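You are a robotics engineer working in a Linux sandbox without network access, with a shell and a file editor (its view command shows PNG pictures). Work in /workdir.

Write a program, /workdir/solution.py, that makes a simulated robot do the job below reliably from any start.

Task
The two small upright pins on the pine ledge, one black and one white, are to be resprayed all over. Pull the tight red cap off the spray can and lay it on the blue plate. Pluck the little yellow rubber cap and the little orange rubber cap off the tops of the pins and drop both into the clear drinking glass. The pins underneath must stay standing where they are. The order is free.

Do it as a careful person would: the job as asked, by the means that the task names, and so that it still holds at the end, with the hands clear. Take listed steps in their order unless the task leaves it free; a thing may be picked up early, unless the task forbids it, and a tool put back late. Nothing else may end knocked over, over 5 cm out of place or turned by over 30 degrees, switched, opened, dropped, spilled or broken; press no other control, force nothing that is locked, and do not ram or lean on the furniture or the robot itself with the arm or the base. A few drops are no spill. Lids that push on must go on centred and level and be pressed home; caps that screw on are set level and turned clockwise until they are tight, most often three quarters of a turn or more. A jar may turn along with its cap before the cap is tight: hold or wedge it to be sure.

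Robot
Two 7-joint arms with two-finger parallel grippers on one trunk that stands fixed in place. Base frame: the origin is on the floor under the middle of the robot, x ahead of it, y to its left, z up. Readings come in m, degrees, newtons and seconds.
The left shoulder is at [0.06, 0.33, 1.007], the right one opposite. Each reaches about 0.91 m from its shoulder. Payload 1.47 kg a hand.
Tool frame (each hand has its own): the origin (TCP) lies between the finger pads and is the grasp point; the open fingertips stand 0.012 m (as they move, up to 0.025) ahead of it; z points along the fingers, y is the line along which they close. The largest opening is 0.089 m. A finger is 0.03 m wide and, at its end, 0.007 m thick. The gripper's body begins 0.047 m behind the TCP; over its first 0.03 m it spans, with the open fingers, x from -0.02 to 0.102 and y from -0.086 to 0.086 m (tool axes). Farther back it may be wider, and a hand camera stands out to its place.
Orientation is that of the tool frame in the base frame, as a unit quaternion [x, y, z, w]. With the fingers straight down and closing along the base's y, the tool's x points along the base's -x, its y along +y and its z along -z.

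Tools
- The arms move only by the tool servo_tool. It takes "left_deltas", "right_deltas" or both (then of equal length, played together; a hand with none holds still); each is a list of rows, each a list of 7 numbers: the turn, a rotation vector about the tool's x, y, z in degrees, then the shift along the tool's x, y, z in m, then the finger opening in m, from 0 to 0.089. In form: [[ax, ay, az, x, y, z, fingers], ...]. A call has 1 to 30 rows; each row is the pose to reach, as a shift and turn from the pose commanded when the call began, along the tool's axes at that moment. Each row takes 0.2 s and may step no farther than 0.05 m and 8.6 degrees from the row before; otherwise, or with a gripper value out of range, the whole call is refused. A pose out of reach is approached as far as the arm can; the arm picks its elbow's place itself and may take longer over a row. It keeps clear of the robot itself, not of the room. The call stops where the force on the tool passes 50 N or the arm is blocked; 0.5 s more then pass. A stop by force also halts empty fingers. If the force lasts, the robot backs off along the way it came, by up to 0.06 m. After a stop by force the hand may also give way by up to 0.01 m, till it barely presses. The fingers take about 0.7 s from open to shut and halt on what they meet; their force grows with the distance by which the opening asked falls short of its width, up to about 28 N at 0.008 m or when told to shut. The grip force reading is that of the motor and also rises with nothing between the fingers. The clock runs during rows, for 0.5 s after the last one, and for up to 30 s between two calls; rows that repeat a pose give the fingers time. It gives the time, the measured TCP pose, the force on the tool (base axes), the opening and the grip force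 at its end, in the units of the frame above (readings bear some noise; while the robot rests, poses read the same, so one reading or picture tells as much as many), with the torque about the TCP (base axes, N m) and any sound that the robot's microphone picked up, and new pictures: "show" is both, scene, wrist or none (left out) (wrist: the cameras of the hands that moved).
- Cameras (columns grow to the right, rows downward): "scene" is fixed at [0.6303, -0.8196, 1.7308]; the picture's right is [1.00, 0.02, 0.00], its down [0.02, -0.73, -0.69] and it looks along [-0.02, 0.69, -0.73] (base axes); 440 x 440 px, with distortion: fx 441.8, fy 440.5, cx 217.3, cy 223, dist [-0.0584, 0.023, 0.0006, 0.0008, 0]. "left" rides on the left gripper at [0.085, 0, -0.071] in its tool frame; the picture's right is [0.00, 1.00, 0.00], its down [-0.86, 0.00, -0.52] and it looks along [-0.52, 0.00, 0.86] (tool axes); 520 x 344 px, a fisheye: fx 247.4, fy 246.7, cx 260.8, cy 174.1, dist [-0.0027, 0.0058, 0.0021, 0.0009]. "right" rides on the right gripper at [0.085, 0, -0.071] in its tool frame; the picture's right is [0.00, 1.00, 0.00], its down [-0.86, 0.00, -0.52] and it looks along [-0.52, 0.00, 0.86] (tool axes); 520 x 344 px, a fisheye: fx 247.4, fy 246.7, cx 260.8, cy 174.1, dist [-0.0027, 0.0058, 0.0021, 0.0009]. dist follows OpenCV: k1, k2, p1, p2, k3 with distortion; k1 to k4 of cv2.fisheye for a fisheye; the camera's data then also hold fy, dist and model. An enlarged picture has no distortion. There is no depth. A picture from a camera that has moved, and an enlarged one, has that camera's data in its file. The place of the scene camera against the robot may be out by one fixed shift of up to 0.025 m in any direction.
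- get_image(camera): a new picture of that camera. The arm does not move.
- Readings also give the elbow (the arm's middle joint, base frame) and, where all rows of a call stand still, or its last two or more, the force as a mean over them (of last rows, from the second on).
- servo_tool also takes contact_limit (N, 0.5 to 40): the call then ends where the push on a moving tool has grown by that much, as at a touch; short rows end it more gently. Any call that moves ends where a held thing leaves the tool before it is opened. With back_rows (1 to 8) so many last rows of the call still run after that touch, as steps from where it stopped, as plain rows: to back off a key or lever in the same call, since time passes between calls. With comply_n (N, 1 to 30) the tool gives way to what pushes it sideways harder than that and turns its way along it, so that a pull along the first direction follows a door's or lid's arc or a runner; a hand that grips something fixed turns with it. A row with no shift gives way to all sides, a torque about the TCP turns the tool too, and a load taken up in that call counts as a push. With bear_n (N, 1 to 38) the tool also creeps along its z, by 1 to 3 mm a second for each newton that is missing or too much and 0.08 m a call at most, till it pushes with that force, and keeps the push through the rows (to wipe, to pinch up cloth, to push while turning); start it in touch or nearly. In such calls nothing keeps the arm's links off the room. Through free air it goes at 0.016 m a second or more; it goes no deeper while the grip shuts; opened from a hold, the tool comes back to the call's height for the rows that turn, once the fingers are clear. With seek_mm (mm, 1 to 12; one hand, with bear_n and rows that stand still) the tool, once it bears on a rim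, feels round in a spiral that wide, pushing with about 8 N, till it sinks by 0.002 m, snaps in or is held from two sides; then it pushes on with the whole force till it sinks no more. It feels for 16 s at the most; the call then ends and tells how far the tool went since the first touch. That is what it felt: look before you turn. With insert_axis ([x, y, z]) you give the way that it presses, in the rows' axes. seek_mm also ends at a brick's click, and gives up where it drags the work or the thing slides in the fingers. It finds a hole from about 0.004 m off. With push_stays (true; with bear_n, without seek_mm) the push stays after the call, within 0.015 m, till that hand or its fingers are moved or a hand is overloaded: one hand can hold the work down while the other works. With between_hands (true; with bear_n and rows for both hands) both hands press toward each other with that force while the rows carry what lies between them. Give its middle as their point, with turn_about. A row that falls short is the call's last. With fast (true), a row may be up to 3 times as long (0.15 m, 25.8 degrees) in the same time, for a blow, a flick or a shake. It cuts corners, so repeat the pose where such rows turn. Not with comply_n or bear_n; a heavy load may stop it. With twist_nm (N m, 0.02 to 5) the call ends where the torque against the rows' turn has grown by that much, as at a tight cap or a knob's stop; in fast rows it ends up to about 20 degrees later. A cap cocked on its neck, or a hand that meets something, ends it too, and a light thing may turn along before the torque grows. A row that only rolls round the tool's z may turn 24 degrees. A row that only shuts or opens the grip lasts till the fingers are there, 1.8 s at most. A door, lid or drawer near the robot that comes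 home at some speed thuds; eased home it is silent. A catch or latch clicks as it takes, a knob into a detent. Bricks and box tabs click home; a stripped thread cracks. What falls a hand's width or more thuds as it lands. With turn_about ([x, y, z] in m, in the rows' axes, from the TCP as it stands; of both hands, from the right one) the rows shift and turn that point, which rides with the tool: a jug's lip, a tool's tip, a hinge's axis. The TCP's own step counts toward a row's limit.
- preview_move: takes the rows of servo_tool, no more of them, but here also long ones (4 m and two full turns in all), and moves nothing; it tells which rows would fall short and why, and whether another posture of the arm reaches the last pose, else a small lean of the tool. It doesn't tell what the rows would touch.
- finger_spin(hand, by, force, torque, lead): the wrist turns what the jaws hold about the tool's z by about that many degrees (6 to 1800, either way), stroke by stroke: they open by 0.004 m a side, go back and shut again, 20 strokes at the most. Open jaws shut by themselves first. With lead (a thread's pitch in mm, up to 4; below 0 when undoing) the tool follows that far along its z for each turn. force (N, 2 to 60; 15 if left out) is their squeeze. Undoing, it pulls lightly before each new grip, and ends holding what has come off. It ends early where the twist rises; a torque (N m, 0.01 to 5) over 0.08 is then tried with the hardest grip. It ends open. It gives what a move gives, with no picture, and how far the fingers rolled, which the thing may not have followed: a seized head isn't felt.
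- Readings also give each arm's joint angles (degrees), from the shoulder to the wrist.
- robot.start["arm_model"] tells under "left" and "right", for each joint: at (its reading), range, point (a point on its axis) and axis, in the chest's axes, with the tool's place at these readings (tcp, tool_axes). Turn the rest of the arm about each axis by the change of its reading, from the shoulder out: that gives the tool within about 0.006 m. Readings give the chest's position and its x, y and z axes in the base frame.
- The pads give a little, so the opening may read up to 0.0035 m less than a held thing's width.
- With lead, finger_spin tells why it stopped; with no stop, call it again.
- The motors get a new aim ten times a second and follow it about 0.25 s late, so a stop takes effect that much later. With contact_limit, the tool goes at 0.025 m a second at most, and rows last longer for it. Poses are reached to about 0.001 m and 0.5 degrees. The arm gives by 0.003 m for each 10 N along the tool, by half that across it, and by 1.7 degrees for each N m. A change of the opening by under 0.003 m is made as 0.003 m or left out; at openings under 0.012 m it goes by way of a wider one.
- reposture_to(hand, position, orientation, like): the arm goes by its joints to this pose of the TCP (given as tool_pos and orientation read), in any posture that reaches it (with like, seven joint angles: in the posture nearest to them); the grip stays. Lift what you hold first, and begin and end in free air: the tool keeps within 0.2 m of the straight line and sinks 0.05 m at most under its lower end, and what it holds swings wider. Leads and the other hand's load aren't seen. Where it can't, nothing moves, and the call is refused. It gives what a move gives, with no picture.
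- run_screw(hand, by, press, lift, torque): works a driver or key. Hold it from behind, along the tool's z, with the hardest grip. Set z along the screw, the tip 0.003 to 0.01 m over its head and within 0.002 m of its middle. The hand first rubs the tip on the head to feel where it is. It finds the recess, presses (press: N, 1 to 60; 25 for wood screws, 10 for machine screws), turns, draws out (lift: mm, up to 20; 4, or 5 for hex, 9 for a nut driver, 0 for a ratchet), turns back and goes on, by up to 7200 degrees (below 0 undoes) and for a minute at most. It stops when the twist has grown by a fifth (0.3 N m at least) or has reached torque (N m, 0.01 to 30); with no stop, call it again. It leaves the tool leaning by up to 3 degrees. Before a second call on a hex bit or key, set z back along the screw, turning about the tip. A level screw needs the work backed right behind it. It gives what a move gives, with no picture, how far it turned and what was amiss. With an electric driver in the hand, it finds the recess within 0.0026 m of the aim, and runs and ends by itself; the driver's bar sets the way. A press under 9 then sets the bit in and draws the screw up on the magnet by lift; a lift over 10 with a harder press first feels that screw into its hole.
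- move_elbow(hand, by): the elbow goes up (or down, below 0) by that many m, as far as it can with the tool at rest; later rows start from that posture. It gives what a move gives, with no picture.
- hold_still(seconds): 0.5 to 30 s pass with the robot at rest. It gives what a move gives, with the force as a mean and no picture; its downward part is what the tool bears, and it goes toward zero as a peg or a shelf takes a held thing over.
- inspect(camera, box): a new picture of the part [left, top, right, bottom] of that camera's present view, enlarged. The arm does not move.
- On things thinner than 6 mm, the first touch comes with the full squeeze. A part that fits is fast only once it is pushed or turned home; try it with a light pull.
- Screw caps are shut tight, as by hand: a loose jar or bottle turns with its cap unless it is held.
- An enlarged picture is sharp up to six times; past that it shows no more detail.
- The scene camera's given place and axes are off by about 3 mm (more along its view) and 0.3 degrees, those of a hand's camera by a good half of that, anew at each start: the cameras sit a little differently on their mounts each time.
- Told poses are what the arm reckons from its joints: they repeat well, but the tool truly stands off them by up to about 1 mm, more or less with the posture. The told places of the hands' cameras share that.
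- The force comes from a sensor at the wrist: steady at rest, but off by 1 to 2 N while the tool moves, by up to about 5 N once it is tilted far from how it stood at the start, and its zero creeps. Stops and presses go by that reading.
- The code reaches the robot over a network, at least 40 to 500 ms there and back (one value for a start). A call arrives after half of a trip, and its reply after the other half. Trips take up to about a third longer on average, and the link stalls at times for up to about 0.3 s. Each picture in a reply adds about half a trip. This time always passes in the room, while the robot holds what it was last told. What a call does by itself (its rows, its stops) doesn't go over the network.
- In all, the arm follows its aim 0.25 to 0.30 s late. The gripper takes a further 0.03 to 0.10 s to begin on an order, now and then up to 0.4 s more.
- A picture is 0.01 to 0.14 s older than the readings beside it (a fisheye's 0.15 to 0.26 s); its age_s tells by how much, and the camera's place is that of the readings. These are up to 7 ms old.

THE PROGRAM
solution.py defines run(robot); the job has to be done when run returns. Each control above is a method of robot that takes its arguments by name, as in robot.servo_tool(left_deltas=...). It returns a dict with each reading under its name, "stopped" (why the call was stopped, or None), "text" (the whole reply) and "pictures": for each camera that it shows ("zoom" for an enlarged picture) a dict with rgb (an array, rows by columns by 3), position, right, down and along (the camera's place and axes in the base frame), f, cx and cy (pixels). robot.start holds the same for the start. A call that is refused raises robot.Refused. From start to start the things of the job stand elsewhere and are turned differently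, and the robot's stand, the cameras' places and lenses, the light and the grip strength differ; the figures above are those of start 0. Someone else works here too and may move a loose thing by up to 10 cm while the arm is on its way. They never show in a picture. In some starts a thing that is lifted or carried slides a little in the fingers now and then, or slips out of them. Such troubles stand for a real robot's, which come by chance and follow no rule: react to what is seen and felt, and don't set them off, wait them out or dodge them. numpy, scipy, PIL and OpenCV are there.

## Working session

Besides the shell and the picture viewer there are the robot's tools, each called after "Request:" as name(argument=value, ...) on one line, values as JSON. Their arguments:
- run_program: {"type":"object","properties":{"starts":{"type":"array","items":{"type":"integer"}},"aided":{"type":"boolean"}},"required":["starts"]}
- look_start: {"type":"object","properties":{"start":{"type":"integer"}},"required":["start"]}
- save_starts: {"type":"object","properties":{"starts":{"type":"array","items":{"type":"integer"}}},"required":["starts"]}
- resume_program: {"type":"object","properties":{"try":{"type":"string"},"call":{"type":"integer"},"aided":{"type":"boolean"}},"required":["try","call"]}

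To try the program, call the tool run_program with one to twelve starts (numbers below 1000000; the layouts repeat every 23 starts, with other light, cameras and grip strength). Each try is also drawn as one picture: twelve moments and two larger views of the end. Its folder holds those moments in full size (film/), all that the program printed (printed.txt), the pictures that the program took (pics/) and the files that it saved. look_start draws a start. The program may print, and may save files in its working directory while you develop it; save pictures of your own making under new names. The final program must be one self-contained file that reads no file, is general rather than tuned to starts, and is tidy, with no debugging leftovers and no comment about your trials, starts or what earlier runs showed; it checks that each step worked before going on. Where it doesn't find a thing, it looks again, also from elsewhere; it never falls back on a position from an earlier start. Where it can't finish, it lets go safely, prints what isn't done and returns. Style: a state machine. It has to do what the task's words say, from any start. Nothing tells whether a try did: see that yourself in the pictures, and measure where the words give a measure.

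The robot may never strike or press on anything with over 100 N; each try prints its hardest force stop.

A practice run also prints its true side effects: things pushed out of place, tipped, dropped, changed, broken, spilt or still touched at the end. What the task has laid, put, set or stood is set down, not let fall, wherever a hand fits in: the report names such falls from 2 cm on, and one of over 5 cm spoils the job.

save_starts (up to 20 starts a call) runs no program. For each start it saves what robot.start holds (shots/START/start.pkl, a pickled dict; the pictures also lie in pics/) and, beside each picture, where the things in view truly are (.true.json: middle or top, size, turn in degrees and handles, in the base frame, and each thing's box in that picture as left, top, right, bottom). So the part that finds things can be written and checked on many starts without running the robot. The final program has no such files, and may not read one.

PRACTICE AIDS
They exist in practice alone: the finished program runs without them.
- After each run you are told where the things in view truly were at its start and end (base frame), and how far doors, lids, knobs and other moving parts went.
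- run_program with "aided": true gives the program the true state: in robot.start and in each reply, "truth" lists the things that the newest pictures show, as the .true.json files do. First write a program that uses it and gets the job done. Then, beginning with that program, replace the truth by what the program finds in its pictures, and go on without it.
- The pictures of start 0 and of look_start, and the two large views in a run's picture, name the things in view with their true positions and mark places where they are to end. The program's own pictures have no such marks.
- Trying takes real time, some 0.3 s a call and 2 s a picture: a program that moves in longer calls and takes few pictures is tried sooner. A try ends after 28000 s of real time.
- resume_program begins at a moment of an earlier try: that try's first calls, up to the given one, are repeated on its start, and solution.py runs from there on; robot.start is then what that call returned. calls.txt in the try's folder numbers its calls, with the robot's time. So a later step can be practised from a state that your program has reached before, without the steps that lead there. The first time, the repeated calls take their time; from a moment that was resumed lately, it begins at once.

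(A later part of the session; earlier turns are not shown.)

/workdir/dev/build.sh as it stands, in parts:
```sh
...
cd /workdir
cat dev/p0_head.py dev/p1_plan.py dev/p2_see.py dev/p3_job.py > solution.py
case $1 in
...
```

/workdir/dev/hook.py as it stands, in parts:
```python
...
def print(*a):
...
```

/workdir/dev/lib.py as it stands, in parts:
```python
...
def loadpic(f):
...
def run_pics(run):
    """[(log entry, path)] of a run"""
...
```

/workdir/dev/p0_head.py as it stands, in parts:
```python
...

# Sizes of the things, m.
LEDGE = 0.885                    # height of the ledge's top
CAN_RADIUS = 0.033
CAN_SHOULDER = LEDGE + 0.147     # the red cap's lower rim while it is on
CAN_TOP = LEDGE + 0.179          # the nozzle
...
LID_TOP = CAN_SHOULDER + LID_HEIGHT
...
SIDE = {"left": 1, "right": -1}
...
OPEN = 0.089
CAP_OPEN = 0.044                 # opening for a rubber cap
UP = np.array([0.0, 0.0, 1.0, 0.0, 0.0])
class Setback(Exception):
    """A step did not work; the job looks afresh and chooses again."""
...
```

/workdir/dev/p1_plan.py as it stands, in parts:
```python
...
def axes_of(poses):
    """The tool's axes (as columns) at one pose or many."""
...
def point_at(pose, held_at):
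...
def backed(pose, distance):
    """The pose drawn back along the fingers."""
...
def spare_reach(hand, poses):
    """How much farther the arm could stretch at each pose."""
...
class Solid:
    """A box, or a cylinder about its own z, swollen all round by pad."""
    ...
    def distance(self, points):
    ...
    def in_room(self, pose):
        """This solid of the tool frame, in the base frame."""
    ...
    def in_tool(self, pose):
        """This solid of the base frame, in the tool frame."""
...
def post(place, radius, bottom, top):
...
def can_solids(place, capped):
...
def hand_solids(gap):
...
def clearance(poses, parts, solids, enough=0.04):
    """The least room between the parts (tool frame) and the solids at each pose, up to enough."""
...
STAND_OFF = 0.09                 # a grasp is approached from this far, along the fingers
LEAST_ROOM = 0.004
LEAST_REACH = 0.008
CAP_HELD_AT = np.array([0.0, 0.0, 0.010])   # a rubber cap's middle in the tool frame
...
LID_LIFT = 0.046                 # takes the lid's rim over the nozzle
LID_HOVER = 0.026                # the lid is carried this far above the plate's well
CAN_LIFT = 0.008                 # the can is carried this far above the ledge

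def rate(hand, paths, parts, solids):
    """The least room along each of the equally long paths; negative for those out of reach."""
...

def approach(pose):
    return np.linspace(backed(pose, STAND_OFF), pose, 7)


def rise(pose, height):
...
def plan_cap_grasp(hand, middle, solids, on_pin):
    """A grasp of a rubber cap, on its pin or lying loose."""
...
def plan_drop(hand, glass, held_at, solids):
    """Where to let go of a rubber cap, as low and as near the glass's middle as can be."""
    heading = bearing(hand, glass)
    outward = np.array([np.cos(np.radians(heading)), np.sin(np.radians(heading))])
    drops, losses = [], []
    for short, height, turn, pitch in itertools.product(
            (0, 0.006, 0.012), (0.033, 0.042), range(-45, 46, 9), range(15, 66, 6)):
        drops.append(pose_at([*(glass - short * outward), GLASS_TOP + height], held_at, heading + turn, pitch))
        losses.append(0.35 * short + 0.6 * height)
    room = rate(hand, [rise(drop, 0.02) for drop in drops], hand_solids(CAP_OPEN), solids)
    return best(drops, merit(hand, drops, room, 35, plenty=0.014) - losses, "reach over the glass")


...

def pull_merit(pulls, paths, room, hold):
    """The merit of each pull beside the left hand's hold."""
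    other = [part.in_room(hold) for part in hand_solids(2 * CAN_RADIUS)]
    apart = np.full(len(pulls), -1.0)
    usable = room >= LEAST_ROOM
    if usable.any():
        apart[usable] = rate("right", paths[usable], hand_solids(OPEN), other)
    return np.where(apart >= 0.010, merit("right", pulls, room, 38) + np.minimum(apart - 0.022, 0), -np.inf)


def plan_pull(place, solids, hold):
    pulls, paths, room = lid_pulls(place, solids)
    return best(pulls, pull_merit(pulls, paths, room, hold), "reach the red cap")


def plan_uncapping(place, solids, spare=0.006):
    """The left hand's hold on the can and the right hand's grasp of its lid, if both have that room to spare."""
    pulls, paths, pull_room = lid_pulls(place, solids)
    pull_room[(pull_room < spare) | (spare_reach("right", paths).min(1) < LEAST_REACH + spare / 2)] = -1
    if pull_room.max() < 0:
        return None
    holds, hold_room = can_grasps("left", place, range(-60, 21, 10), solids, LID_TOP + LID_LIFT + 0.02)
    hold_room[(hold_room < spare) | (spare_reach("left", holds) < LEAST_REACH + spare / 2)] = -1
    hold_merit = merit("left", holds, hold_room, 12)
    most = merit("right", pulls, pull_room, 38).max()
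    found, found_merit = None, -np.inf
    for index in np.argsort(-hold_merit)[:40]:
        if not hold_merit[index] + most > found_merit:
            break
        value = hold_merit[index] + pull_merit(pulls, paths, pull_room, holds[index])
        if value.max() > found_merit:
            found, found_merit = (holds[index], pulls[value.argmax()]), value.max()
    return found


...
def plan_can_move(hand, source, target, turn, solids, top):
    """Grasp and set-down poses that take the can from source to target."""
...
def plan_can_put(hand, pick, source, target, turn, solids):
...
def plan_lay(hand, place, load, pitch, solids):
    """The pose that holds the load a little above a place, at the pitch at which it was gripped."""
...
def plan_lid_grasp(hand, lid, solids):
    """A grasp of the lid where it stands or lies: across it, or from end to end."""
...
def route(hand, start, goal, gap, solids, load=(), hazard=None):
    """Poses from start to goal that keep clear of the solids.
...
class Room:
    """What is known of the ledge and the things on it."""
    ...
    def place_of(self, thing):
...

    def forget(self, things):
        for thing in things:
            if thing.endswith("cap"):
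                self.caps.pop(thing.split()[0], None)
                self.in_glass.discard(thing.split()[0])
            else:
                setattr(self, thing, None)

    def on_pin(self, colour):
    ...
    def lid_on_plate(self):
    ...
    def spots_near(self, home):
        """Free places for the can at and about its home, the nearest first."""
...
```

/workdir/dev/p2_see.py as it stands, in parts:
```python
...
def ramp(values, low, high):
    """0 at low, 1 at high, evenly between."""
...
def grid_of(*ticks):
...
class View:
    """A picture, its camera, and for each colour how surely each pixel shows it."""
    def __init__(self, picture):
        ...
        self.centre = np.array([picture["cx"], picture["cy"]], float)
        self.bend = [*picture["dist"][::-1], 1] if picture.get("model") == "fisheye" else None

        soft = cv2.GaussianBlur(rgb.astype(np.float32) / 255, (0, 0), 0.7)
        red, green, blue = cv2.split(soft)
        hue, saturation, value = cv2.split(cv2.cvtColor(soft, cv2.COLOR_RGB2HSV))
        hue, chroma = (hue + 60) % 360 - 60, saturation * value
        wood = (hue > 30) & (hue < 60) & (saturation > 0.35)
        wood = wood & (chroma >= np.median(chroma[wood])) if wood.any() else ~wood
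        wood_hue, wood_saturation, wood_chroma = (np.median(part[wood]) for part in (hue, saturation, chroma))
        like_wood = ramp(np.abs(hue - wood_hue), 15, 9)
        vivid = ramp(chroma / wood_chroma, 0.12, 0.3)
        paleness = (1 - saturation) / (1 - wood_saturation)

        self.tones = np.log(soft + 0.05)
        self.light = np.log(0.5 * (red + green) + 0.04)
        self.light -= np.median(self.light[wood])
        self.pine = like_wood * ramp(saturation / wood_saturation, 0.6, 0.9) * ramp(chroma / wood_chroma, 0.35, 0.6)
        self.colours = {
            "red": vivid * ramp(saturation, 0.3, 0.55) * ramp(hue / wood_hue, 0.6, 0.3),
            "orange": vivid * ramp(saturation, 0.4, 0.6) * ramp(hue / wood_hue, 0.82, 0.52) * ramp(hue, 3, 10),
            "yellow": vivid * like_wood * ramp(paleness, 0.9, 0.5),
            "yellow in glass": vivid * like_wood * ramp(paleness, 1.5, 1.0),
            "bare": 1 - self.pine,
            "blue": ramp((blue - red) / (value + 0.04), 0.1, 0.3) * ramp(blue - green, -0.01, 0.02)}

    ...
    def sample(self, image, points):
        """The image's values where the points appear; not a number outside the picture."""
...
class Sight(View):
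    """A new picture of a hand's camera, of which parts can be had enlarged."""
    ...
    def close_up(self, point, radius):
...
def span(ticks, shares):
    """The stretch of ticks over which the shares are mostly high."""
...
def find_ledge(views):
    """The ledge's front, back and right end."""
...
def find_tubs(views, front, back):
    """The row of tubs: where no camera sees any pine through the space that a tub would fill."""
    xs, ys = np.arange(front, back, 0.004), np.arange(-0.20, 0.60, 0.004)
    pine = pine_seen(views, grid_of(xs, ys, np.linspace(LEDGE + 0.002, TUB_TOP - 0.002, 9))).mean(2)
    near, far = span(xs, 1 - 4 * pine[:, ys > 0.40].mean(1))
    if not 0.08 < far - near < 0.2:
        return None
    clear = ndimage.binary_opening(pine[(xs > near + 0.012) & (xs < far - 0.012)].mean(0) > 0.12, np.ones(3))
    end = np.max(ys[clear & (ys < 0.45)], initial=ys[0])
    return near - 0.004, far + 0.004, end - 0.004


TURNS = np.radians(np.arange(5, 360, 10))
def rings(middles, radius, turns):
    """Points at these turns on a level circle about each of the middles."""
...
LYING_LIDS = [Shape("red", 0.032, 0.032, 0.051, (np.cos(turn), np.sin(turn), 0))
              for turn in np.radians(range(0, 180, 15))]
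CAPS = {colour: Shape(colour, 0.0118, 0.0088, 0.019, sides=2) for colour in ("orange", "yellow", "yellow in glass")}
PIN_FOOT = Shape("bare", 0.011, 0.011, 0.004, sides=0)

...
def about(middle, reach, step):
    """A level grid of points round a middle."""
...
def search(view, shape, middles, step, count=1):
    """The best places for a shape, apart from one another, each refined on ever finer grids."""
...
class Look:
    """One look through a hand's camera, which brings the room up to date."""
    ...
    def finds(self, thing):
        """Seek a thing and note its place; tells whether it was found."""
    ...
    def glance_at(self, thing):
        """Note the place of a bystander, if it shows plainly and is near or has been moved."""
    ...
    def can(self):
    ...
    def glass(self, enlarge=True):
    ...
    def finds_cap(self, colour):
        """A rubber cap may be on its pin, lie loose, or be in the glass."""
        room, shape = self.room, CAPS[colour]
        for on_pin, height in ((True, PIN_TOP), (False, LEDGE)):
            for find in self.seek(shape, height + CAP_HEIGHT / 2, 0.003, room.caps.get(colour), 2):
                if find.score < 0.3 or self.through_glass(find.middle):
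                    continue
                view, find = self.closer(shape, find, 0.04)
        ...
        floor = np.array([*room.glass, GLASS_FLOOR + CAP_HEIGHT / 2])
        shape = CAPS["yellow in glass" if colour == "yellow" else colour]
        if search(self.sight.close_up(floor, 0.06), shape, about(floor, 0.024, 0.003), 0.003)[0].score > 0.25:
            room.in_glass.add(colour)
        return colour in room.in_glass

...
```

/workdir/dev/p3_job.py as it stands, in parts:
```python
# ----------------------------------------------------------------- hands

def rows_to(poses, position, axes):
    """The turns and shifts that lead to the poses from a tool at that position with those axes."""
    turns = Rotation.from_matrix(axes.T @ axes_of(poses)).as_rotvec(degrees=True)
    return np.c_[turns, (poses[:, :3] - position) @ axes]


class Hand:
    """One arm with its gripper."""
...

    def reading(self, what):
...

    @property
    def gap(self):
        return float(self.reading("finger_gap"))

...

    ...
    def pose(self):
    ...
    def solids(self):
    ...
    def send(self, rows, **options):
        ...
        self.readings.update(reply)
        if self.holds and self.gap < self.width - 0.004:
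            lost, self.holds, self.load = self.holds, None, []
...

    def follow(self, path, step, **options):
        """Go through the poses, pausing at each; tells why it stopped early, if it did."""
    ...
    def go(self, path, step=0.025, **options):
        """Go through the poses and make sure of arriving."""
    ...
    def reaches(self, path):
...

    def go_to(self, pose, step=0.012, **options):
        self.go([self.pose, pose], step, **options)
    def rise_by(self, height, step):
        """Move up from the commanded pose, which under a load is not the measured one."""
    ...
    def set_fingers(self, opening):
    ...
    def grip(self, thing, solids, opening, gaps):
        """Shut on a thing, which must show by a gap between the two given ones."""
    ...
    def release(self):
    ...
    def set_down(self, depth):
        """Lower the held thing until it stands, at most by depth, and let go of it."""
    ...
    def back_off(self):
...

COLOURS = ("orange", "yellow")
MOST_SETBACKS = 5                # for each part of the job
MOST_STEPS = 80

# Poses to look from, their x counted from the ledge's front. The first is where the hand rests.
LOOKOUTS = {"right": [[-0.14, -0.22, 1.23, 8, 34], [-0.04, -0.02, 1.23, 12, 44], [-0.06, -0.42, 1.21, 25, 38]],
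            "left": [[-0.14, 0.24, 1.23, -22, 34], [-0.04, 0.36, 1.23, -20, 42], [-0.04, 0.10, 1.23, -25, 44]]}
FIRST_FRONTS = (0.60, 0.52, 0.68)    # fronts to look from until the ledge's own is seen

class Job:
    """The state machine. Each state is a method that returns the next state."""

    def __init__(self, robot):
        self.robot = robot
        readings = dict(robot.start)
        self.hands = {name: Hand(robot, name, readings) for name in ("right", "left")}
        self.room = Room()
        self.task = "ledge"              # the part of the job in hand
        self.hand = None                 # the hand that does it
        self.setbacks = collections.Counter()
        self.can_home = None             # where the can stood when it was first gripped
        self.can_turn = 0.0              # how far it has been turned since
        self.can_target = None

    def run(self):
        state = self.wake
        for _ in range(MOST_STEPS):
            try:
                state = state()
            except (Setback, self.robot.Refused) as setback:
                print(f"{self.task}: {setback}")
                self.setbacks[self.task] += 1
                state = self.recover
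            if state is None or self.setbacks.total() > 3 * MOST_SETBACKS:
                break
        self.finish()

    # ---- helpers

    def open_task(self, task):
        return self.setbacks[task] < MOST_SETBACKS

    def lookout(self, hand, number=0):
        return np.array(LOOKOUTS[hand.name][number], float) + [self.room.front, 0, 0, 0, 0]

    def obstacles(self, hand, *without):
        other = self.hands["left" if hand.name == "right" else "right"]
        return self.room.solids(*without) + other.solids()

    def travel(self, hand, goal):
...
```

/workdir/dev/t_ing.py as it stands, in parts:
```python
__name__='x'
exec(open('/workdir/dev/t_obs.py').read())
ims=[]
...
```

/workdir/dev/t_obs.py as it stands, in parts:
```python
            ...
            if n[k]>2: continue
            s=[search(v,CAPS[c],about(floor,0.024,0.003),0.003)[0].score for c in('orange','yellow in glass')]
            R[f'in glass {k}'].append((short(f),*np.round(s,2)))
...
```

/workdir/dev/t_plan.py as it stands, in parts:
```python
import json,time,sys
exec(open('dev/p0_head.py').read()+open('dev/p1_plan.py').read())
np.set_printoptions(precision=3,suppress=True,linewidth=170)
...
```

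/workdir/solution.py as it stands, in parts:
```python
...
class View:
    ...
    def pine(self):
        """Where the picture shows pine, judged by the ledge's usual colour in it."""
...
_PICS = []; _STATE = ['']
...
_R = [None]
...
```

View /workdir/pics/m1.png

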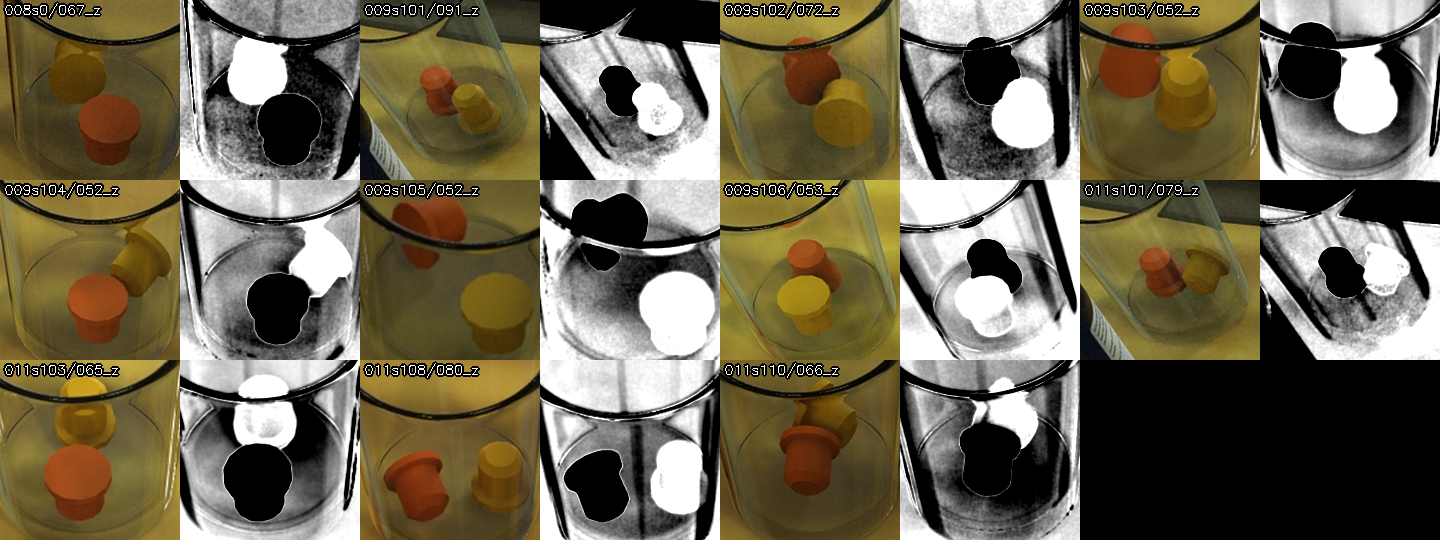

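```bash
cd /workdir; python3 - <<'E'
s=open('dev/p2_see.py').read()
s=s.replace('''ramp(paleness, 1.5, 1.0)''','''ramp(paleness, 1.15, 0.8)''')
s=s.replace('''        shape = CAPS["yellow in glass" if colour == "yellow" else colour]
        if search(self.sight.close_up(floor, 0.06), shape, about(floor, 0.024, 0.003), 0.003)[0].score > 0.25:
            room.in_glass.add(colour)
''','''        view = self.sight.close_up(floor, 0.06)
        patches = rings(about(floor, 0.018, 0.003), 0.006, TURNS)
        if np.nan_to_num(view.sample(view.colours[IN_GLASS[colour]], patches)).mean(1).max() > 0.75:
            room.in_glass.add(colour)
''')
s=s.replace('''for colour in ("orange", "yellow", "yellow in glass")}
''','''for colour in COLOURS}
IN_GLASS = {"orange": "orange", "yellow": "yellow in glass"}
''')
s=s.replace('''    clear = ndimage.binary_opening(pine[(xs > near + 0.012) & (xs < far - 0.012)].mean(0) > 0.12, np.ones(3))
''','''    clear = ndimage.binary_opening(pine[(xs > near + 0.012) & (xs < far - 0.012), :, -1].mean(0) > 0.15, np.ones(3))
''').replace('''9))).mean(2)
    near, far = span(xs, 1 - 4 * pine[:, ys > 0.40].mean(1))''','''9)))
    near, far = span(xs, 1 - 4 * pine[:, ys > 0.40].mean((1, 2)))''')
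open('dev/p2_see.py','w').write(s)
s=open('dev/p0_head.py').read()
s=s.replace("# Sizes of the things, m.\n",'COLOURS = ("yellow", "orange")   # of the rubber caps\n\n# Sizes of the things, m.\n')
open('dev/p0_head.py','w').write(s)
s=open('dev/t_obs.py').read()
s=s.replace("s=[search(v,CAPS[c],about(floor,0.024,0.003),0.003)[0].score for c in('orange','yellow in glass')]","s=[np.nan_to_num(v.sample(v.colours[c],rings(about(floor,0.018,0.003),0.006,TURNS))).mean(1).max() for c in('orange','yellow in glass')]")
open('dev/t_obs.py','w').write(s)
E
python3 dev/t_obs.py; python3 dev/t_ledge.py | cut -c1-150 | grep -v ' [12] pins'; python3 - <<'E'
exec(open('/workdir/dev/lib.py').read())
for run in ('011_start108','009_start105','011_start107'):
  P=[(e,f) for e,f in run_pics('/workdir/runs/'+run) if e['state']=='measure_ledge'][:2]
  for e,f in P:
    v=View(loadpic(f)); soft=cv2.GaussianBlur(loadpic(f)['rgb'].astype(np.float32)/255,(0,0),0.7); ch=soft.max(2)-soft.min(2)
    g=grid_of(np.arange(0.5,0.76,0.015),np.arange(-0.35,0.05,0.01),[LEDGE])
    print(run,np.nanpercentile(v.sample(ch,g)[...,0],75,axis=1).round(2),np.nanmean(v.sample(v.pine,g)[...,0],axis=1).round(1))
E
```

```text
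cap yellow 35 min [0.81 0.64] ['011s101/031_z', '011s108/056_z'] med [0.91 0.73] max [0.98 0.94] ['009s106/013_z', '011s109/079_z']
in glass 0 15 min [0. 0.] ['008s0/019_z', '009s102/014_z'] med [0.   0.12] max [1.   0.35] ['009s102/014_z', '009s106/014_z']
rim 51 min [0.5] ['009s102/014_z'] med [0.96] max [1.] ['009s103/014_z']
in glass 1 14 min [0.82 0.02] ['009s105/034_z', '008s0/044_z'] med [1.   0.11] max [1.   0.38] ['008s0/044_z', '009s106/035_z']
in glass 2 22 min [0.89 0.97] ['009s105/052_z', '011s103/086_z'] med [1. 1.] max [1. 1.] ['008s0/067_z', '008s0/067_z']
008_start0 0 pins [0.72, -0.126] ledge [ 0.65   0.994 -0.476] tubs [0.682 0.814 0.072] exp tub 0.685 0.071
009_start101 0 pins [0.57, 0.028] ledge [ 0.506  0.838 -0.38 ] tubs [0.522 0.67  0.216] exp tub 0.535 0.225
009_start102 0 pins [0.72, -0.19] ledge [ 0.646  0.998 -0.536] tubs [0.678 0.814 0.004] exp tub 0.685 0.007
009_start103 0 pins [0.72, -0.06] ledge [ 0.65   0.994 -0.532] tubs [0.678 0.814 0.132] exp tub 0.685 0.137
009_start104 0 pins [0.77, -0.074] ledge [ 0.694  1.042 -0.536] tubs [0.726 0.866 0.116] exp tub 0.735 0.123
009_start105 0 pins [0.72, -0.143] ledge [ 0.646  0.99  -0.536] tubs [0.678 0.814 0.048] exp tub 0.685 0.054
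009_start106 0 pins [0.72, 0.003] ledge [ 0.646  0.99  -0.484] tubs [0.678 0.818 0.192] exp tub 0.685 0.2
011_start101 0 pins [0.57, 0.028] ledge [ 0.506  0.838 -0.38 ] tubs [0.526 0.67  0.216] exp tub 0.535 0.225
011_start103 0 pins [0.72, -0.06] ledge [ 0.65   0.998 -0.532] tubs [0.678 0.814 0.132] exp tub 0.685 0.137
011_start107 0 pins [0.67, -0.146] ledge [ 0.598  0.946 -0.488] tubs [0.634 0.766 0.044] exp tub 0.635 0.051
011_start108 0 pins [0.72, -0.114] ledge None tubs None exp tub 0.685 0.083
011_start109 0 pins [0.57, 0.108] ledge [ 0.506  0.842 -0.372] tubs [0.526 0.666 0.3  ] exp tub 0.535 0.305
011_start110 0 pins [0.72, -0.156] ledge [ 0.65   1.002 -0.536] tubs [0.686 0.818 0.04 ] exp tub 0.685 0.041
011_start108 [0.15 0.15 0.16 0.16 0.17 0.17 0.16 0.15 0.13 0.12 0.26 0.46 0.46 0.44 0.4  0.38 0.47 0.45] [0.6 0.7 0.7 0.7 0.8 0.9 0.9 0.9 0.5 0.2 1.  1.  1.  0.9 0.9 0.9 0.8 0.8]
011_start108 [0.13 0.13 0.13 0.14 0.14 0.15 0.16 0.16 0.16 0.16 0.16 0.35 0.38 0.38 0.35 0.32 0.33 0.38] [0.  0.  0.  0.  0.  0.  0.  0.  0.  0.  0.  1.  1.  0.9 0.9 0.7 0.6 0.5]
009_start105 [0.11 0.11 0.11 0.12 0.12 0.12 0.11 0.11 0.1  0.09 0.14 0.32 0.33 0.33 0.3  0.28 0.31 0.31] [0.  0.  0.  0.  0.  0.  0.  0.  0.  0.  0.3 1.  1.  1.  1.  0.9 0.9 0.9]
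009_start105 [0.11 0.12 0.12 0.12 0.12 0.13 0.14 0.15 0.15 0.15 0.15 0.33 0.35 0.35 0.33 0.3  0.32 0.36] [0.  0.  0.  0.  0.  0.  0.  0.  0.  0.  0.1 1.  1.  1.  1.  0.8 0.8 0.8]
011_start107 [0.12 0.13 0.14 0.14 0.15 0.13 0.13 0.21 0.42 0.43 0.41 0.36 0.36 0.44 0.43 0.41 0.45 0.39] [0.  0.  0.  0.  0.  0.  0.  0.7 1.  1.  1.  0.9 0.9 0.8 0.8 0.8 0.8 0.8]
011_start107 [0.14 0.14 0.14 0.14 0.15 0.16 0.17 0.25 0.42 0.44 0.41 0.36 0.35 0.43 0.42 0.41 0.45 0.4 ] [0.  0.  0.  0.  0.  0.  0.  1.  1.  1.  1.  0.9 0.7 0.7 0.8 0.7 0.7 0.7]
```

```bash
cd /workdir; python3 - <<'E'
s=open('dev/p2_see.py').read()
s=s.replace("wood = wood & (chroma >= np.median(chroma[wood])) if wood.any() else ~wood","wood = wood & (chroma >= 0.6 * np.percentile(chroma[wood], 95)) if wood.any() else ~wood")
s=s.replace("ramp(chroma / wood_chroma, 0.35, 0.6)","ramp(chroma / wood_chroma, 0.4, 0.65)")
s=s.replace('''        view = self.sight.close_up(floor, 0.06)
''','''        line = np.linspace(self.sight.position, floor, 50)
        if min(solid.distance(line).min() for solid in room.solids("ledge", "glass", "plate")) < 0.005:
            return False
        view = self.sight.close_up(floor, 0.06)
''')
open('dev/p2_see.py','w').write(s)
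E
python3 dev/t_obs.py; python3 dev/t_ledge.py | cut -c1-150 | awk '{print $1,$2,$7,$8,$9,$10,$11,$12,$13,$14,$15,$16,$17,$18,$19}'
```

```text
cap yellow 35 min [0.81 0.65] ['011s101/031_z', '011s108/056_z'] med [0.91 0.73] max [0.98 0.92] ['009s106/013_z', '011s109/021_z']
in glass 0 15 min [0. 0.] ['008s0/019_z', '009s102/014_z'] med [0.   0.14] max [1.   0.38] ['009s102/014_z', '009s106/014_z']
rim 51 min [0.5] ['009s102/014_z'] med [0.96] max [1.] ['009s103/014_z']
in glass 1 14 min [0.82 0.04] ['009s105/034_z', '008s0/044_z'] med [1.    0.125] max [1.  0.4] ['008s0/044_z', '009s106/035_z']
in glass 2 22 min [0.88 0.99] ['009s105/052_z', '011s103/086_z'] med [1. 1.] max [1. 1.] ['008s0/067_z', '008s0/067_z']
008_start0 0 [ 0.65 0.994 -0.476] tubs [0.678 0.814 0.072] exp tub 0.685 0.071 
009_start101 0 [ 0.506 0.838 -0.38 ] tubs [0.522 0.67 0.216] exp tub 0.535 0.225
009_start101 1 [ 0.502 0.838 -0.38 ] tubs [0.526 0.67 0.216] exp tub 0.535 0.225
009_start101 2 [ 0.506 0.838 -0.38 ] tubs [0.502 0.666 0.22 ] exp tub 0.535
009_start102 0 [ 0.646 0.998 -0.532] tubs [0.678 0.818 0.004] exp tub 0.685 0.007 
009_start103 0 [ 0.65 0.994 -0.532] tubs [0.678 0.814 0.132] exp tub 0.685 0.137 
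009_start104 0 [ 0.694 1.042 -0.536] tubs [0.726 0.866 0.116] exp tub 0.735 0.123 
009_start105 0 [ 0.65 0.99 -0.536] tubs [0.674 0.814 0.048] exp tub 0.685 0.054 
009_start106 0 [ 0.646 0.99 -0.484] tubs [0.678 0.818 0.192] exp tub 0.685 0.2 
011_start101 0 [ 0.506 0.838 -0.38 ] tubs [0.522 0.67 0.216] exp tub 0.535 0.225
011_start101 1 [ 0.502 0.838 -0.38 ] tubs [0.526 0.67 0.216] exp tub 0.535 0.225
011_start101 2 [ 0.506 0.838 -0.38 ] tubs [0.526 0.666 0.216] exp tub 0.535 0.225
011_start103 0 [ 0.65 0.998 -0.532] tubs [0.678 0.814 0.132] exp tub 0.685 0.137 
011_start107 0 [ 0.602 0.942 -0.484] tubs [0.63 0.766 0.044] exp tub 0.635 0.051 
011_start108 0 [ 0.646 0.998 -0.532] tubs [0.678 0.814 0.08 ] exp tub 0.685 0.083
011_start108 1 [ 0.642 0.994 -0.532] tubs [0.678 0.814 0.08 ] exp tub 0.685 0.083
011_start108 2 [ 0.65 0.994 -0.528] tubs [0.678 0.814 0.08 ] exp tub 0.685 0.083
011_start109 0 [ 0.506 0.842 -0.372] tubs [0.526 0.666 0.3 ] exp tub 0.535 0.305
011_start110 0 [ 0.65 0.998 -0.532] tubs [0.682 0.818 0.04 ] exp tub 0.685 0.041
```

```bash
cd /workdir; python3 - <<'E'
s=open('dev/p3_job.py').read()
def rep(a,b,n=1):
    global s
    assert s.count(a)>=1,a
    s=s.replace(a,b)
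rep('''# ----------------------------------------------------------------- hands

''','''# ----------------------------------------------------------------- hands

# Joint angles, alike for both arms, with the elbow outward: the hand hanging down, and at rest.
HANGING_JOINTS = [-38, 19, 70, 51, -21, 121, 10]
RESTING_JOINTS = [-100, 60, 147, 133, -68, 65, 48]


''')
rep('''        if self.holds and self.gap < self.width - 0.004:''','''        if self.holds and self.gap < max(self.width - 0.008, self.opening + 0.0015):''')
a=s.index('    @property\n    def elbow_out'); b=s.index('    def go_to(')
s=s[:a]+'''    def reposture(self, pose, like):
        orientation = Rotation.from_matrix(axes_of(pose)).as_quat().tolist()
        self.readings.update(self.robot.reposture_to(
            hand=self.name, position=pose[:3].tolist(), orientation=orientation, like=like))

    def turn_elbow_out(self):
        """From the start's pose, with the hand hanging down, to the posture that reaches farthest."""
        side = SIDE[self.name]
        start, hanging = self.pose, np.array([0.45, 0.27 * side, 1.27, -10 * side, 90])
        roll = self.reading("joint angles")[6] * np.sign(self.robot.start["arm_model"][self.name]["axis"][6][2])
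        start[3] += 360 * round((roll - start[3]) / 360)
        self.follow([start, hanging], 0.04)
        self.reposture(hanging + [0.05, 0, 0, 0, 0], HANGING_JOINTS)
        self.lower_elbow(1.24)

    @property
    def elbow_out(self):
        first, second, third = self.reading("joint angles")[:3]
        return first < 0 < second and third > 0

    def lower_elbow(self, height):
        by = height - self.reading("elbow")[2]
        if self.elbow_out and by < -0.02:
            self.readings.update(self.robot.move_elbow(hand=self.name, by=float(by)))

    def settle(self):
        """At rest, take up the usual posture again."""
        if not self.elbow_out or self.reading("joint angles")[5] < 0:
            with contextlib.suppress(self.robot.Refused):
                self.reposture(self.pose, RESTING_JOINTS)
        self.lower_elbow(1.17)

'''+s[b:]
rep('''COLOURS = ("orange", "yellow")
MOST_SETBACKS = 5                # for each part of the job
MOST_STEPS = 80
''','''MOST_TRIES = 7                   # at each part of the job
MOST_SETBACKS = 18               # in all
''')
a=s.index('class Job:')
s=s[:a]+'''class Job:
    """The state machine. Each state is a method that returns the next state, or raises a Setback."""

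    def __init__(self, robot):
        self.robot = robot
        readings = dict(robot.start)
        self.hands = {name: Hand(robot, name, readings) for name in ("right", "left")}
        self.room = Room()
        self.task = "ledge"              # the part of the job in hand
        self.hand = None                 # the hand that does it
        self.tries = collections.Counter()
        self.unseen = []                 # what the last survey did not find
        self.can_home = None             # where the can stood before it was carried off
        self.can_turn = 0.0              # how far it has been turned since
        self.can_target = None

    def run(self):
        state, setbacks = self.wake, 0
        while state and setbacks < MOST_SETBACKS:
            try:
                state = state()
            except (Setback, self.robot.Refused) as setback:
                print(f"{self.task}: {setback}")
                state, setbacks = self.recover, setbacks + 1
        self.finish()

    # ---- helpers

    def may_try(self, task):
        return self.tries[task] < MOST_TRIES

    def begin(self, task):
        self.task = task
        self.tries[task] += 1

    def held(self):
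        return {hand.holds for hand in self.hands.values()}

    def lookout(self, hand, number=0):
        return np.array(LOOKOUTS[hand.name][number], float) + [self.room.front, 0, 0, 0, 0]

    def obstacles(self, hand, *without):
        other = self.hands["left" if hand.name == "right" else "right"]
        return self.room.solids(*without) + other.solids()

    def travel(self, hand, goal):
        hand.back_off()
        if np.abs((hand.pose - goal) / [1, 1, 1, 500, 500]).max() > 0.004:
            path = [hand.pose, goal]
            if self.room.back is not None:
                path = route(hand.name, *path, hand.gap, self.obstacles(hand, hand.holds), hand.load, self.room.hazard)
                if not hand.reaches(path):
                    raise Setback(f"the {hand.name} arm would fall short")
            hand.go(path, 0.015 if hand.holds else 0.025)

    def look_at(self, hand, thing):
        """Find a thing afresh from where the hand is, and the large things round it; tells how far off it was."""
        place, look = self.room.place_of(thing), Look(Sight(self.robot, hand.name), self.room)
        for other in ("can", "plate", "glass"):
            if other != thing and other not in self.held() and self.room.place_of(other) is not None:
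                look.glance_at(other)
        if not look.finds(thing):
            raise Setback(f"the {thing} is not to be seen")
        return np.array([*(self.room.place_of(thing) - place), 0, 0, 0])

    def close_in(self, hand, thing, opening, plan, spared):
        """Bring the open fingers to the planned grasp, looking on the way in case something is moved."""
        for _ in range(3):
            planned = grasp = plan()
            hand.back_off()
            hand.set_fingers(opening)
            self.travel(hand, backed(grasp, STAND_OFF))
            hand.way_out = hand.pose
            for distance in (0.4 * STAND_OFF, 0):
                grasp = grasp + self.look_at(hand, thing)
                free = clearance(approach(grasp), hand_solids(opening), self.obstacles(hand, *spared)).min()
                if np.linalg.norm(grasp - planned) > 0.015 or free < 0.001 or spare_reach(hand.name, grasp) < 0.004:
                    break
                hand.go_to(backed(grasp, distance), contact_limit=6)
            else:
                return
        raise Setback(f"the {thing} does not stay in one place")

    def bring_over(self, hand, thing, plan, stand_off):
        """Carry the load to the pose planned over a thing, seeing from stand_off that the thing is still there."""
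        for _ in range(4):
            goal = plan()
            self.travel(hand, backed(goal, stand_off))
            shift = self.look_at(hand, thing)
            if np.linalg.norm(shift) < 0.006:
                if stand_off:
                    hand.go_to(goal + shift)
                return
        raise Setback(f"the {thing} does not stay in one place")

    def cap_grasp(self, hand, colour):
        cap = colour + " cap"
        spared = (cap, colour + " pin") if self.room.on_pin(colour) else (cap,)
        return plan_cap_grasp(hand.name, self.room.caps[colour], self.room.solids(*spared), self.room.on_pin(colour))

    def hand_for_cap(self, colour):
        """A hand that reaches both the cap and the glass."""
        for hand in self.hands.values():
            with contextlib.suppress(Setback):
                self.cap_grasp(hand, colour)
                plan_drop(hand.name, self.room.glass, CAP_HELD_AT, self.room.solids(colour + " cap"))
                return hand
        return None

    def can_move(self, hand, target):
        top = LID_TOP if self.room.capped else CAN_TOP
        return plan_can_move(hand.name, self.room.can, target, -self.can_turn, self.room.solids("can"), top)

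    def plan_carry(self, targets):
        """Take the first of the targets to which a hand can carry the can."""
        for target in targets:
            for hand in reversed(self.hands.values()):
                with contextlib.suppress(Setback):
                    pick, put = self.can_move(hand, target)
                    load = [solid.in_tool(pick) for solid in can_solids(self.room.can, self.room.capped)]
                    route(hand.name, pick + CAN_LIFT * UP, put + CAN_LIFT * UP, 2 * CAN_RADIUS,
                          self.room.solids("can"), load, self.room.hazard)
                    self.hand, self.can_target = hand, target
                    return self.carry_can
        raise Setback("no way to move the can")

    def work_spots(self, colours):
        """Places at which the can may be uncapped and leaves room to deal with these caps."""
        room, here = self.room, self.room.can
        for spot in room.work_spots()[:24]:
            room.can = spot
            fit = all(self.hand_for_cap(colour) for colour in colours)
            room.can = here
            if fit and (not room.capped or plan_uncapping(spot, room.solids("can"), 0.009)):
                yield spot

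    def can_astray(self):
        return 0.0 if self.can_home is None else np.linalg.norm(self.room.can - self.can_home)

    def grip_can(self, hand, plan):
        self.close_in(hand, "can", OPEN, plan, ("can",))
        hand.grip("can", can_solids(self.room.can, self.room.capped), 0.05, (0.060, 0.070))

    def let_go(self, hand):
        """Set down what the hand holds: the can where it is, anything else at the nearest free place."""
        if hand.holds != "can":
            spots = self.room.work_spots()
            for spot in spots[np.argsort(np.linalg.norm(spots - hand.pose[:2], axis=1))[:60:3]]:
                with contextlib.suppress(Setback):
                    self.travel(hand, plan_lay(hand.name, spot, hand.load[0], hand.pose[4], self.obstacles(hand)))
                    break
        if hand.holds:
            hand.set_down(hand.pose[2] - LEDGE)

    # ---- states

    def wake(self):
        """Turn both hands from hanging down to looking ahead, cameras on top."""
        for hand in self.hands.values():
            hand.turn_elbow_out()
            hand.go_to(np.array(LOOKOUTS[hand.name][0], float) + [FIRST_FRONTS[0], 0, 0, 0, 0], 0.04)
        return self.measure_ledge

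    def measure_ledge(self):
        self.begin("ledge")
        room = self.room
        for front in FIRST_FRONTS:
            room.front = front
            for hand in self.hands.values():
                self.travel(hand, self.lookout(hand))
            views = [Sight(self.robot, name) for name in self.hands]
            edges = find_ledge(views)
            if edges:
                room.front, room.back, room.end = edges
                room.tubs = find_tubs(views, room.front, room.back)
                return self.survey
        raise Setback("the ledge is not to be seen")

    def survey(self):
        """Look for everything from the free hands' resting places, and from elsewhere for what is missing."""
        self.task = "survey"
        room = self.room
        things = ["can", "plate", "glass"] + ["lid"] * (not room.capped)
        things += [colour + " cap" for colour in COLOURS if colour not in room.in_glass]
        self.unseen = [thing for thing in things if thing not in self.held()]
        free = [hand for hand in self.hands.values() if not hand.holds]
        for hand in free:
            self.travel(hand, self.lookout(hand))
            hand.settle()
        for number, hand in itertools.product(range(len(LOOKOUTS["right"])), free):
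            if self.unseen:
                self.travel(hand, self.lookout(hand, number))
                look = Look(Sight(self.robot, hand.name), room)
                self.unseen = [thing for thing in self.unseen if not look.finds(thing)]
                self.travel(hand, self.lookout(hand))
        return self.survey if room.forget(self.unseen) else self.choose

    def choose(self):
        """Go on with what is held; else the rubber caps, then the red cap, then the can's return."""
        room = self.room
        for self.hand in self.hands.values():
            if self.hand.holds:
                self.begin(self.hand.holds)
                return self.lay_lid if self.hand.holds == "lid" else self.drop_cap
        caps = [colour for colour in COLOURS
                if colour in room.caps and room.glass is not None and self.may_try(colour + " cap")]
        for colour in caps:
            self.hand = self.hand_for_cap(colour)
            if self.hand:
                self.begin(colour + " cap")
                return self.pluck_cap
        if caps and room.can is not None and self.may_try("making room"):
            self.begin("making room")
            return self.plan_carry(self.work_spots(caps))
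        if room.plate is not None and self.may_try("lid"):
            if room.capped and room.can is not None:
                self.begin("lid")
                if plan_uncapping(room.can, room.solids("can")):
                    return self.hold_can
                return self.plan_carry(self.work_spots([]))
            if room.lid is not None and not room.lid_on_plate():
                self.begin("lid")
                return self.pick_up_lid
        if self.can_astray() > 0.015 and self.may_try("can"):
            self.begin("can")
            return self.plan_carry(room.spots_near(self.can_home))
        return None

    def pluck_cap(self):
        room, hand, cap = self.room, self.hand, self.task
        colour = cap.split()[0]
        self.close_in(hand, cap, CAP_OPEN, lambda: self.cap_grasp(hand, colour), (cap, colour + " pin"))
        hand.grip(cap, [Solid(room.caps[colour], [0, 0, 0], pad=0.015)], 0.013, (0.015, 0.030))
        del room.caps[colour]
        hand.way_out = None
        hand.go_to(hand.pose + 0.03 * UP, 0.005)
        return self.drop_cap

    def drop_cap(self):
        room, hand = self.room, self.hand
        self.bring_over(hand, "glass", lambda: plan_drop(hand.name, room.glass, hand.load[0].centre, room.solids()),
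                        DROP_STAND_OFF)
        hand.way_out = backed(hand.pose, DROP_STAND_OFF)
        hand.release()
        return self.survey

    def carry_can(self):
        room, hand = self.room, self.hand
        self.grip_can(hand, lambda: self.can_move(hand, self.can_target)[0])
        if self.can_home is None:
            self.can_home = room.can
        pick = hand.pose
        put = plan_can_put(hand.name, pick, room.can, self.can_target, -self.can_turn, room.solids("can"))
        try:
            hand.go_to(pick + CAN_LIFT * UP, 0.003)
            self.travel(hand, put + CAN_LIFT * UP)
        finally:
            self.can_turn += hand.pose[3] - pick[3]
            room.can = point_at(hand.pose, axes_of(pick).T @ [*(room.can - pick[:2]), 0])[:2]
            hand.way_out = backed(hand.pose, STAND_OFF)
        hand.set_down(CAN_LIFT + 0.02)
        if self.task == "can":
            self.can_home = room.can
        return self.survey

    def hold_can(self):
        def plan():
            poses = plan_uncapping(self.room.can, self.room.solids("can"), LEAST_ROOM)
            if not poses:
                raise Setback("no way to get both hands to the can")
            return poses[0]

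        self.grip_can(self.hands["left"], plan)
        return self.pull_lid

    def pull_lid(self):
        room, left, right = self.room, self.hands["left"], self.hands["right"]
        self.close_in(right, "lid", OPEN, lambda: plan_pull(room.can, room.solids("can"), left.pose), ("can",))
        right.grip("lid", [post(room.can, CAN_RADIUS, CAN_SHOULDER, LID_TOP)], 0.05, (0.058, 0.070))
        start, slack = right.pose, right.reading("contact_force")
        room.capped = False
        stopped = right.rise_by(LID_LIFT, 0.003)
        for _ in range(6):
            if stopped or np.linalg.norm(right.reading("contact_force") - slack) < 3:
                break
            stopped = right.rise_by(0.01, 0.003)
        if right.pose[2] - start[2] < LID_LIFT - 0.005 or np.linalg.norm(right.reading("contact_force") - slack) > 3:
            right.follow([right.pose, start], 0.004, contact_limit=30)
            right.release()
            raise Setback("the red cap does not come off")
        right.way_out, self.hand = None, right
        return self.lay_lid

    def lay_lid(self):
        room, hand = self.room, self.hand
        self.bring_over(hand, "plate", lambda: plan_lay(hand.name, room.plate, hand.load[0], hand.pose[4],
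                                                        self.obstacles(hand, "plate")), 0)
        lid = hand.load[0]
        hand.set_down(LID_HOVER + 0.015)
        room.lid = lid.in_room(hand.pose)
        return self.recover

    def pick_up_lid(self):
        room = self.room
        hand = self.hand = self.hands["right"]
        self.close_in(hand, "lid", OPEN, lambda: plan_lid_grasp(hand.name, room.lid, room.solids("lid")), ("lid",))
        hand.grip("lid", [room.lid], 0.04, (0.044, 0.070))
        room.lid, hand.way_out = None, None
        hand.go_to(hand.pose + LID_HOVER * UP, 0.005)
        return self.lay_lid

    def recover(self):
        """Back the empty hands off, let go of the can and of what cannot be delivered, and look afresh."""
        if self.room.back is None:
            return self.measure_ledge if self.may_try("ledge") else None
        for hand in self.hands.values():
            hand.back_off()
        for hand in self.hands.values():
            if hand.holds == "can" or hand.holds and not self.may_try(hand.holds):
                self.let_go(hand)
        return self.survey

    def finish(self):
        """Leave the hands empty and clear, and say what is not done."""
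        room = self.room
        for hand in self.hands.values():
            with contextlib.suppress(Setback, self.robot.Refused):
                if hand.holds:
                    self.let_go(hand)
                if room.back is not None:
                    self.travel(hand, self.lookout(hand))
        undone = [f"the {colour} cap is not seen in the glass" for colour in COLOURS if colour not in room.in_glass]
        if not room.lid_on_plate():
            undone.append("the red cap is not seen on the plate")
        if "can" in self.unseen or self.can_astray() > 0.045:
            undone.append("the can is not seen standing in its place")
        print("Not done: " + "; ".join(undone) + "." if undone else "Done.")


def run(robot):
    Job(robot).run()
'''
open('dev/p3_job.py','w').write(s)

s=open('dev/p1_plan.py').read()
rep('''LID_HOVER = 0.026                # the lid is carried this far above the plate's well
CAN_LIFT = 0.008  ''','''LID_HOVER = 0.034                # the lid is carried this far above the plate's well
CAN_LIFT = 0.014  ''')
rep('''LEAST_ROOM = 0.004
''','''DROP_STAND_OFF = 0.06            # from here the fingers do not hide the glass
LEAST_ROOM = 0.004
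''')
rep('''room = rate(hand, [rise(drop, 0.02) for drop in drops], hand_solids(CAP_OPEN), solids)''','''room = rate(hand, [approach(drop, DROP_STAND_OFF) for drop in drops], hand_solids(CAP_OPEN), solids)''')
rep('''def approach(pose):
    return np.linspace(backed(pose, STAND_OFF), pose, 7)''','''def approach(pose, stand_off=STAND_OFF):
    return np.linspace(backed(pose, stand_off), pose, 7)''')
rep('''def pull_merit(pulls, paths, room, hold):
    """The merit of each pull beside the left hand's hold."""''','''def pull_merit(pulls, paths, room, hold, least):
    """The merit of each pull that stays at least that far from the left hand's hold."""''')
rep("np.where(apart >= 0.010,","np.where(apart >= least,")
rep("pull_merit(pulls, paths, room, hold), ","pull_merit(pulls, paths, room, hold, 0.006), ")
rep("pull_merit(pulls, paths, pull_room, holds[index])","pull_merit(pulls, paths, pull_room, holds[index], spare + 0.007)")
rep('''    def forget(self, things):
        for thing in things:
            if thing.endswith("cap"):
                self.caps.pop(thing.split()[0], None)
                self.in_glass.discard(thing.split()[0])
            else:
                setattr(self, thing, None)
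''','''    def forget(self, things):
        """Give up the places of the caps among the things; tells whether any had one."""
        had = [self.caps.pop(colour, None) for colour in COLOURS if colour + " cap" in things]
        if "lid" in things:
            had, self.lid = [*had, self.lid], None
        return any(place is not None for place in had)
''')
open('dev/p1_plan.py','w').write(s)
E
cat > dev/hook.py <<'E'


# ---- dev hook
import json as _json, time as _time
np.set_printoptions(precision=4, suppress=True, linewidth=170)
_LOG = []; _PICS = []; _STATE = ['']; _R = [None]
def _log(x): _LOG.append(x)
class _Robot:
    def __init__(s, r):
        s._r, s.start, s.Refused = r, r.start, r.Refused; s.n = 0; s.known = {}; s.by = {}; s.last = r.start; s.note(r.start.get('truth'))
    def note(s, truth):
        by = {}
        for th in truth or []: by.setdefault(th['name'], []).append(th)
        s.by.update(by)
        for name in ('spray can', 'tumbler', 'side plate', 'lid'):
            if name in by:
                c = np.array(by[name][0]['centre'])
                if name in s.known and np.linalg.norm(c - s.known[name]) > 0.004: _log(f'   MOVED {name} {s.known[name]} -> {c}')
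                s.known[name] = c
    def __getattr__(s, name):
        f = getattr(s._r, name)
        def call(**kw):
            r = f(**kw); s.n += 1
            if r.get('pictures') and 'truth' in r: s.note(r['truth'])
            if name == 'servo_tool':
                s.last = r
                h = 'left' if 'left_deltas' in kw else 'right'
                o = 'right' if h == 'left' else 'left'
                _log(f"  #{s.n} t={r['clock']:.1f} {h} n={len(kw[h + '_deltas'])} p={np.array(r[h + '_tool_pos'])} F={r[h + '_contact_force']} gap={r[h + '_finger_gap']} gf={r[h + '_grasp_force']} q={[round(x) for x in r[h + '_joint angles']]} oF={r.get(o + '_contact_force')} op={r.get(o + '_tool_pos')} stop={r['stopped']}")
                extra = [l for l in r['text'].split('\n') if any(w in l for w in ('short', 'sound', 'thud', 'click', 'reach', 'clear of'))]
                if extra: _log('     TEXT ' + ' | '.join(extra)[:400])
            if name in ('reposture_to', 'move_elbow'): _log(f"  #{s.n} t={r['clock']:.1f} {name} {kw['hand']} q={[round(x) for x in r[kw['hand'] + '_joint angles']]} elbow={r[kw['hand'] + '_elbow']} stop={r['stopped']}")
            if name == 'preview_move' and 'short' in r['text']: _log('     PREVIEW ' + r['text'])
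            if r.get('pictures'):
                k = list(r['pictures'])[0]
                _PICS.append(dict(n=s.n, kind=k, position=list(map(float, r['pictures'][k]['position'])), truth=r.get('truth'), state=_STATE[0], gap={h: s.last[h + '_finger_gap'] for h in ('left', 'right')}))
            return r
        return call
_NAMES = {'can': 'spray can', 'plate': 'side plate', 'glass': 'tumbler', 'lid': 'lid', 'yellow cap': 'masking cap', 'orange cap': 'masking cap'}
_SCORES = []
_search = search
def search(view, shape, middles, step, count=1):
    f = _search(view, shape, middles, step, count)
    if shape not in LYING_LIDS: _SCORES.append(round(float(f[0].score), 2))
    return f
def _err(room, thing):
    try: p = room.place_of(thing)
    except Exception: return 'in glass' if thing.split()[0] in room.in_glass else None
    if p is None: return None
    T = [np.array(t['centre']) for t in _R[0].by.get(_NAMES[thing], [])]
    if not T: return p
    t = min(T, key=lambda t: np.linalg.norm(t[:2] - p)); e = (p - t[:2]) * 1000
    z = f' z={room.caps[thing.split()[0]][2]:.3f}/{t[2]:.3f}' if thing.endswith('cap') else ''
    return f"{p} err={e.round(1)}{z}{' BIGERR' if np.linalg.norm(e) > 9 else ''}"
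_finds, _glance = Look.finds, Look.glance_at
def _f(self, thing):
    _SCORES.clear(); ok = _finds(self, thing)
    _log(f"   see#{_R[0].n} {self.sight.hand} {thing}: {_err(self.room, thing) if ok else 'NOT FOUND'} s={_SCORES}"); return ok
def _g(self, thing):
    _SCORES.clear(); old = self.room.place_of(thing); _glance(self, thing)
    if self.room.place_of(thing) is not old: _log(f"   glance#{_R[0].n} {thing}: {_err(self.room, thing)} s={_SCORES}")
Look.finds, Look.glance_at = _f, _g
def _wrap(name):
    f = getattr(Job, name)
    def g(self):
        _STATE[0] = name; _log(f'== {name} task={self.task} t={_R[0].last["clock"]:.0f} #{_R[0].n}')
        return f(self)
    setattr(Job, name, g)
for _n in 'wake measure_ledge survey choose pluck_cap drop_cap carry_can hold_can pull_lid lay_lid pick_up_lid recover finish'.split(): _wrap(_n)
_close = Job.close_in
def _close_in(self, hand, thing, *a):
    _close(self, hand, thing, *a); _log(f'   at {thing}: {hand.name} {hand.pose}')
Job.close_in = _close_in
_print = print
def print(*a):
    _print(*a); _log('!! ' + ' '.join(map(str, a)))
def run(robot):
    _R[0] = _Robot(robot); job = Job(_R[0])
    try: job.run()
    finally:
        r = job.room; _log(f'ledge {r.front} {r.back} {r.end} tubs {r.tubs}')
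        open('log.txt', 'w').write('\n'.join(_LOG) + '\n'); _json.dump(_PICS, open('piclog.json', 'w'))
E
cat > dev/build.sh <<'E'
#!/bin/bash
# build.sh see|final [extra hook]
cd /workdir
cat dev/p0_head.py dev/p1_plan.py dev/p2_see.py dev/p3_job.py > solution.py
[ $1 = see ] && cat dev/hook.py $2 >> solution.py
python3 -m py_compile solution.py && rm -rf __pycache__; wc -l solution.py
E
dev/build.sh see
```

```text
1546 solution.py
```

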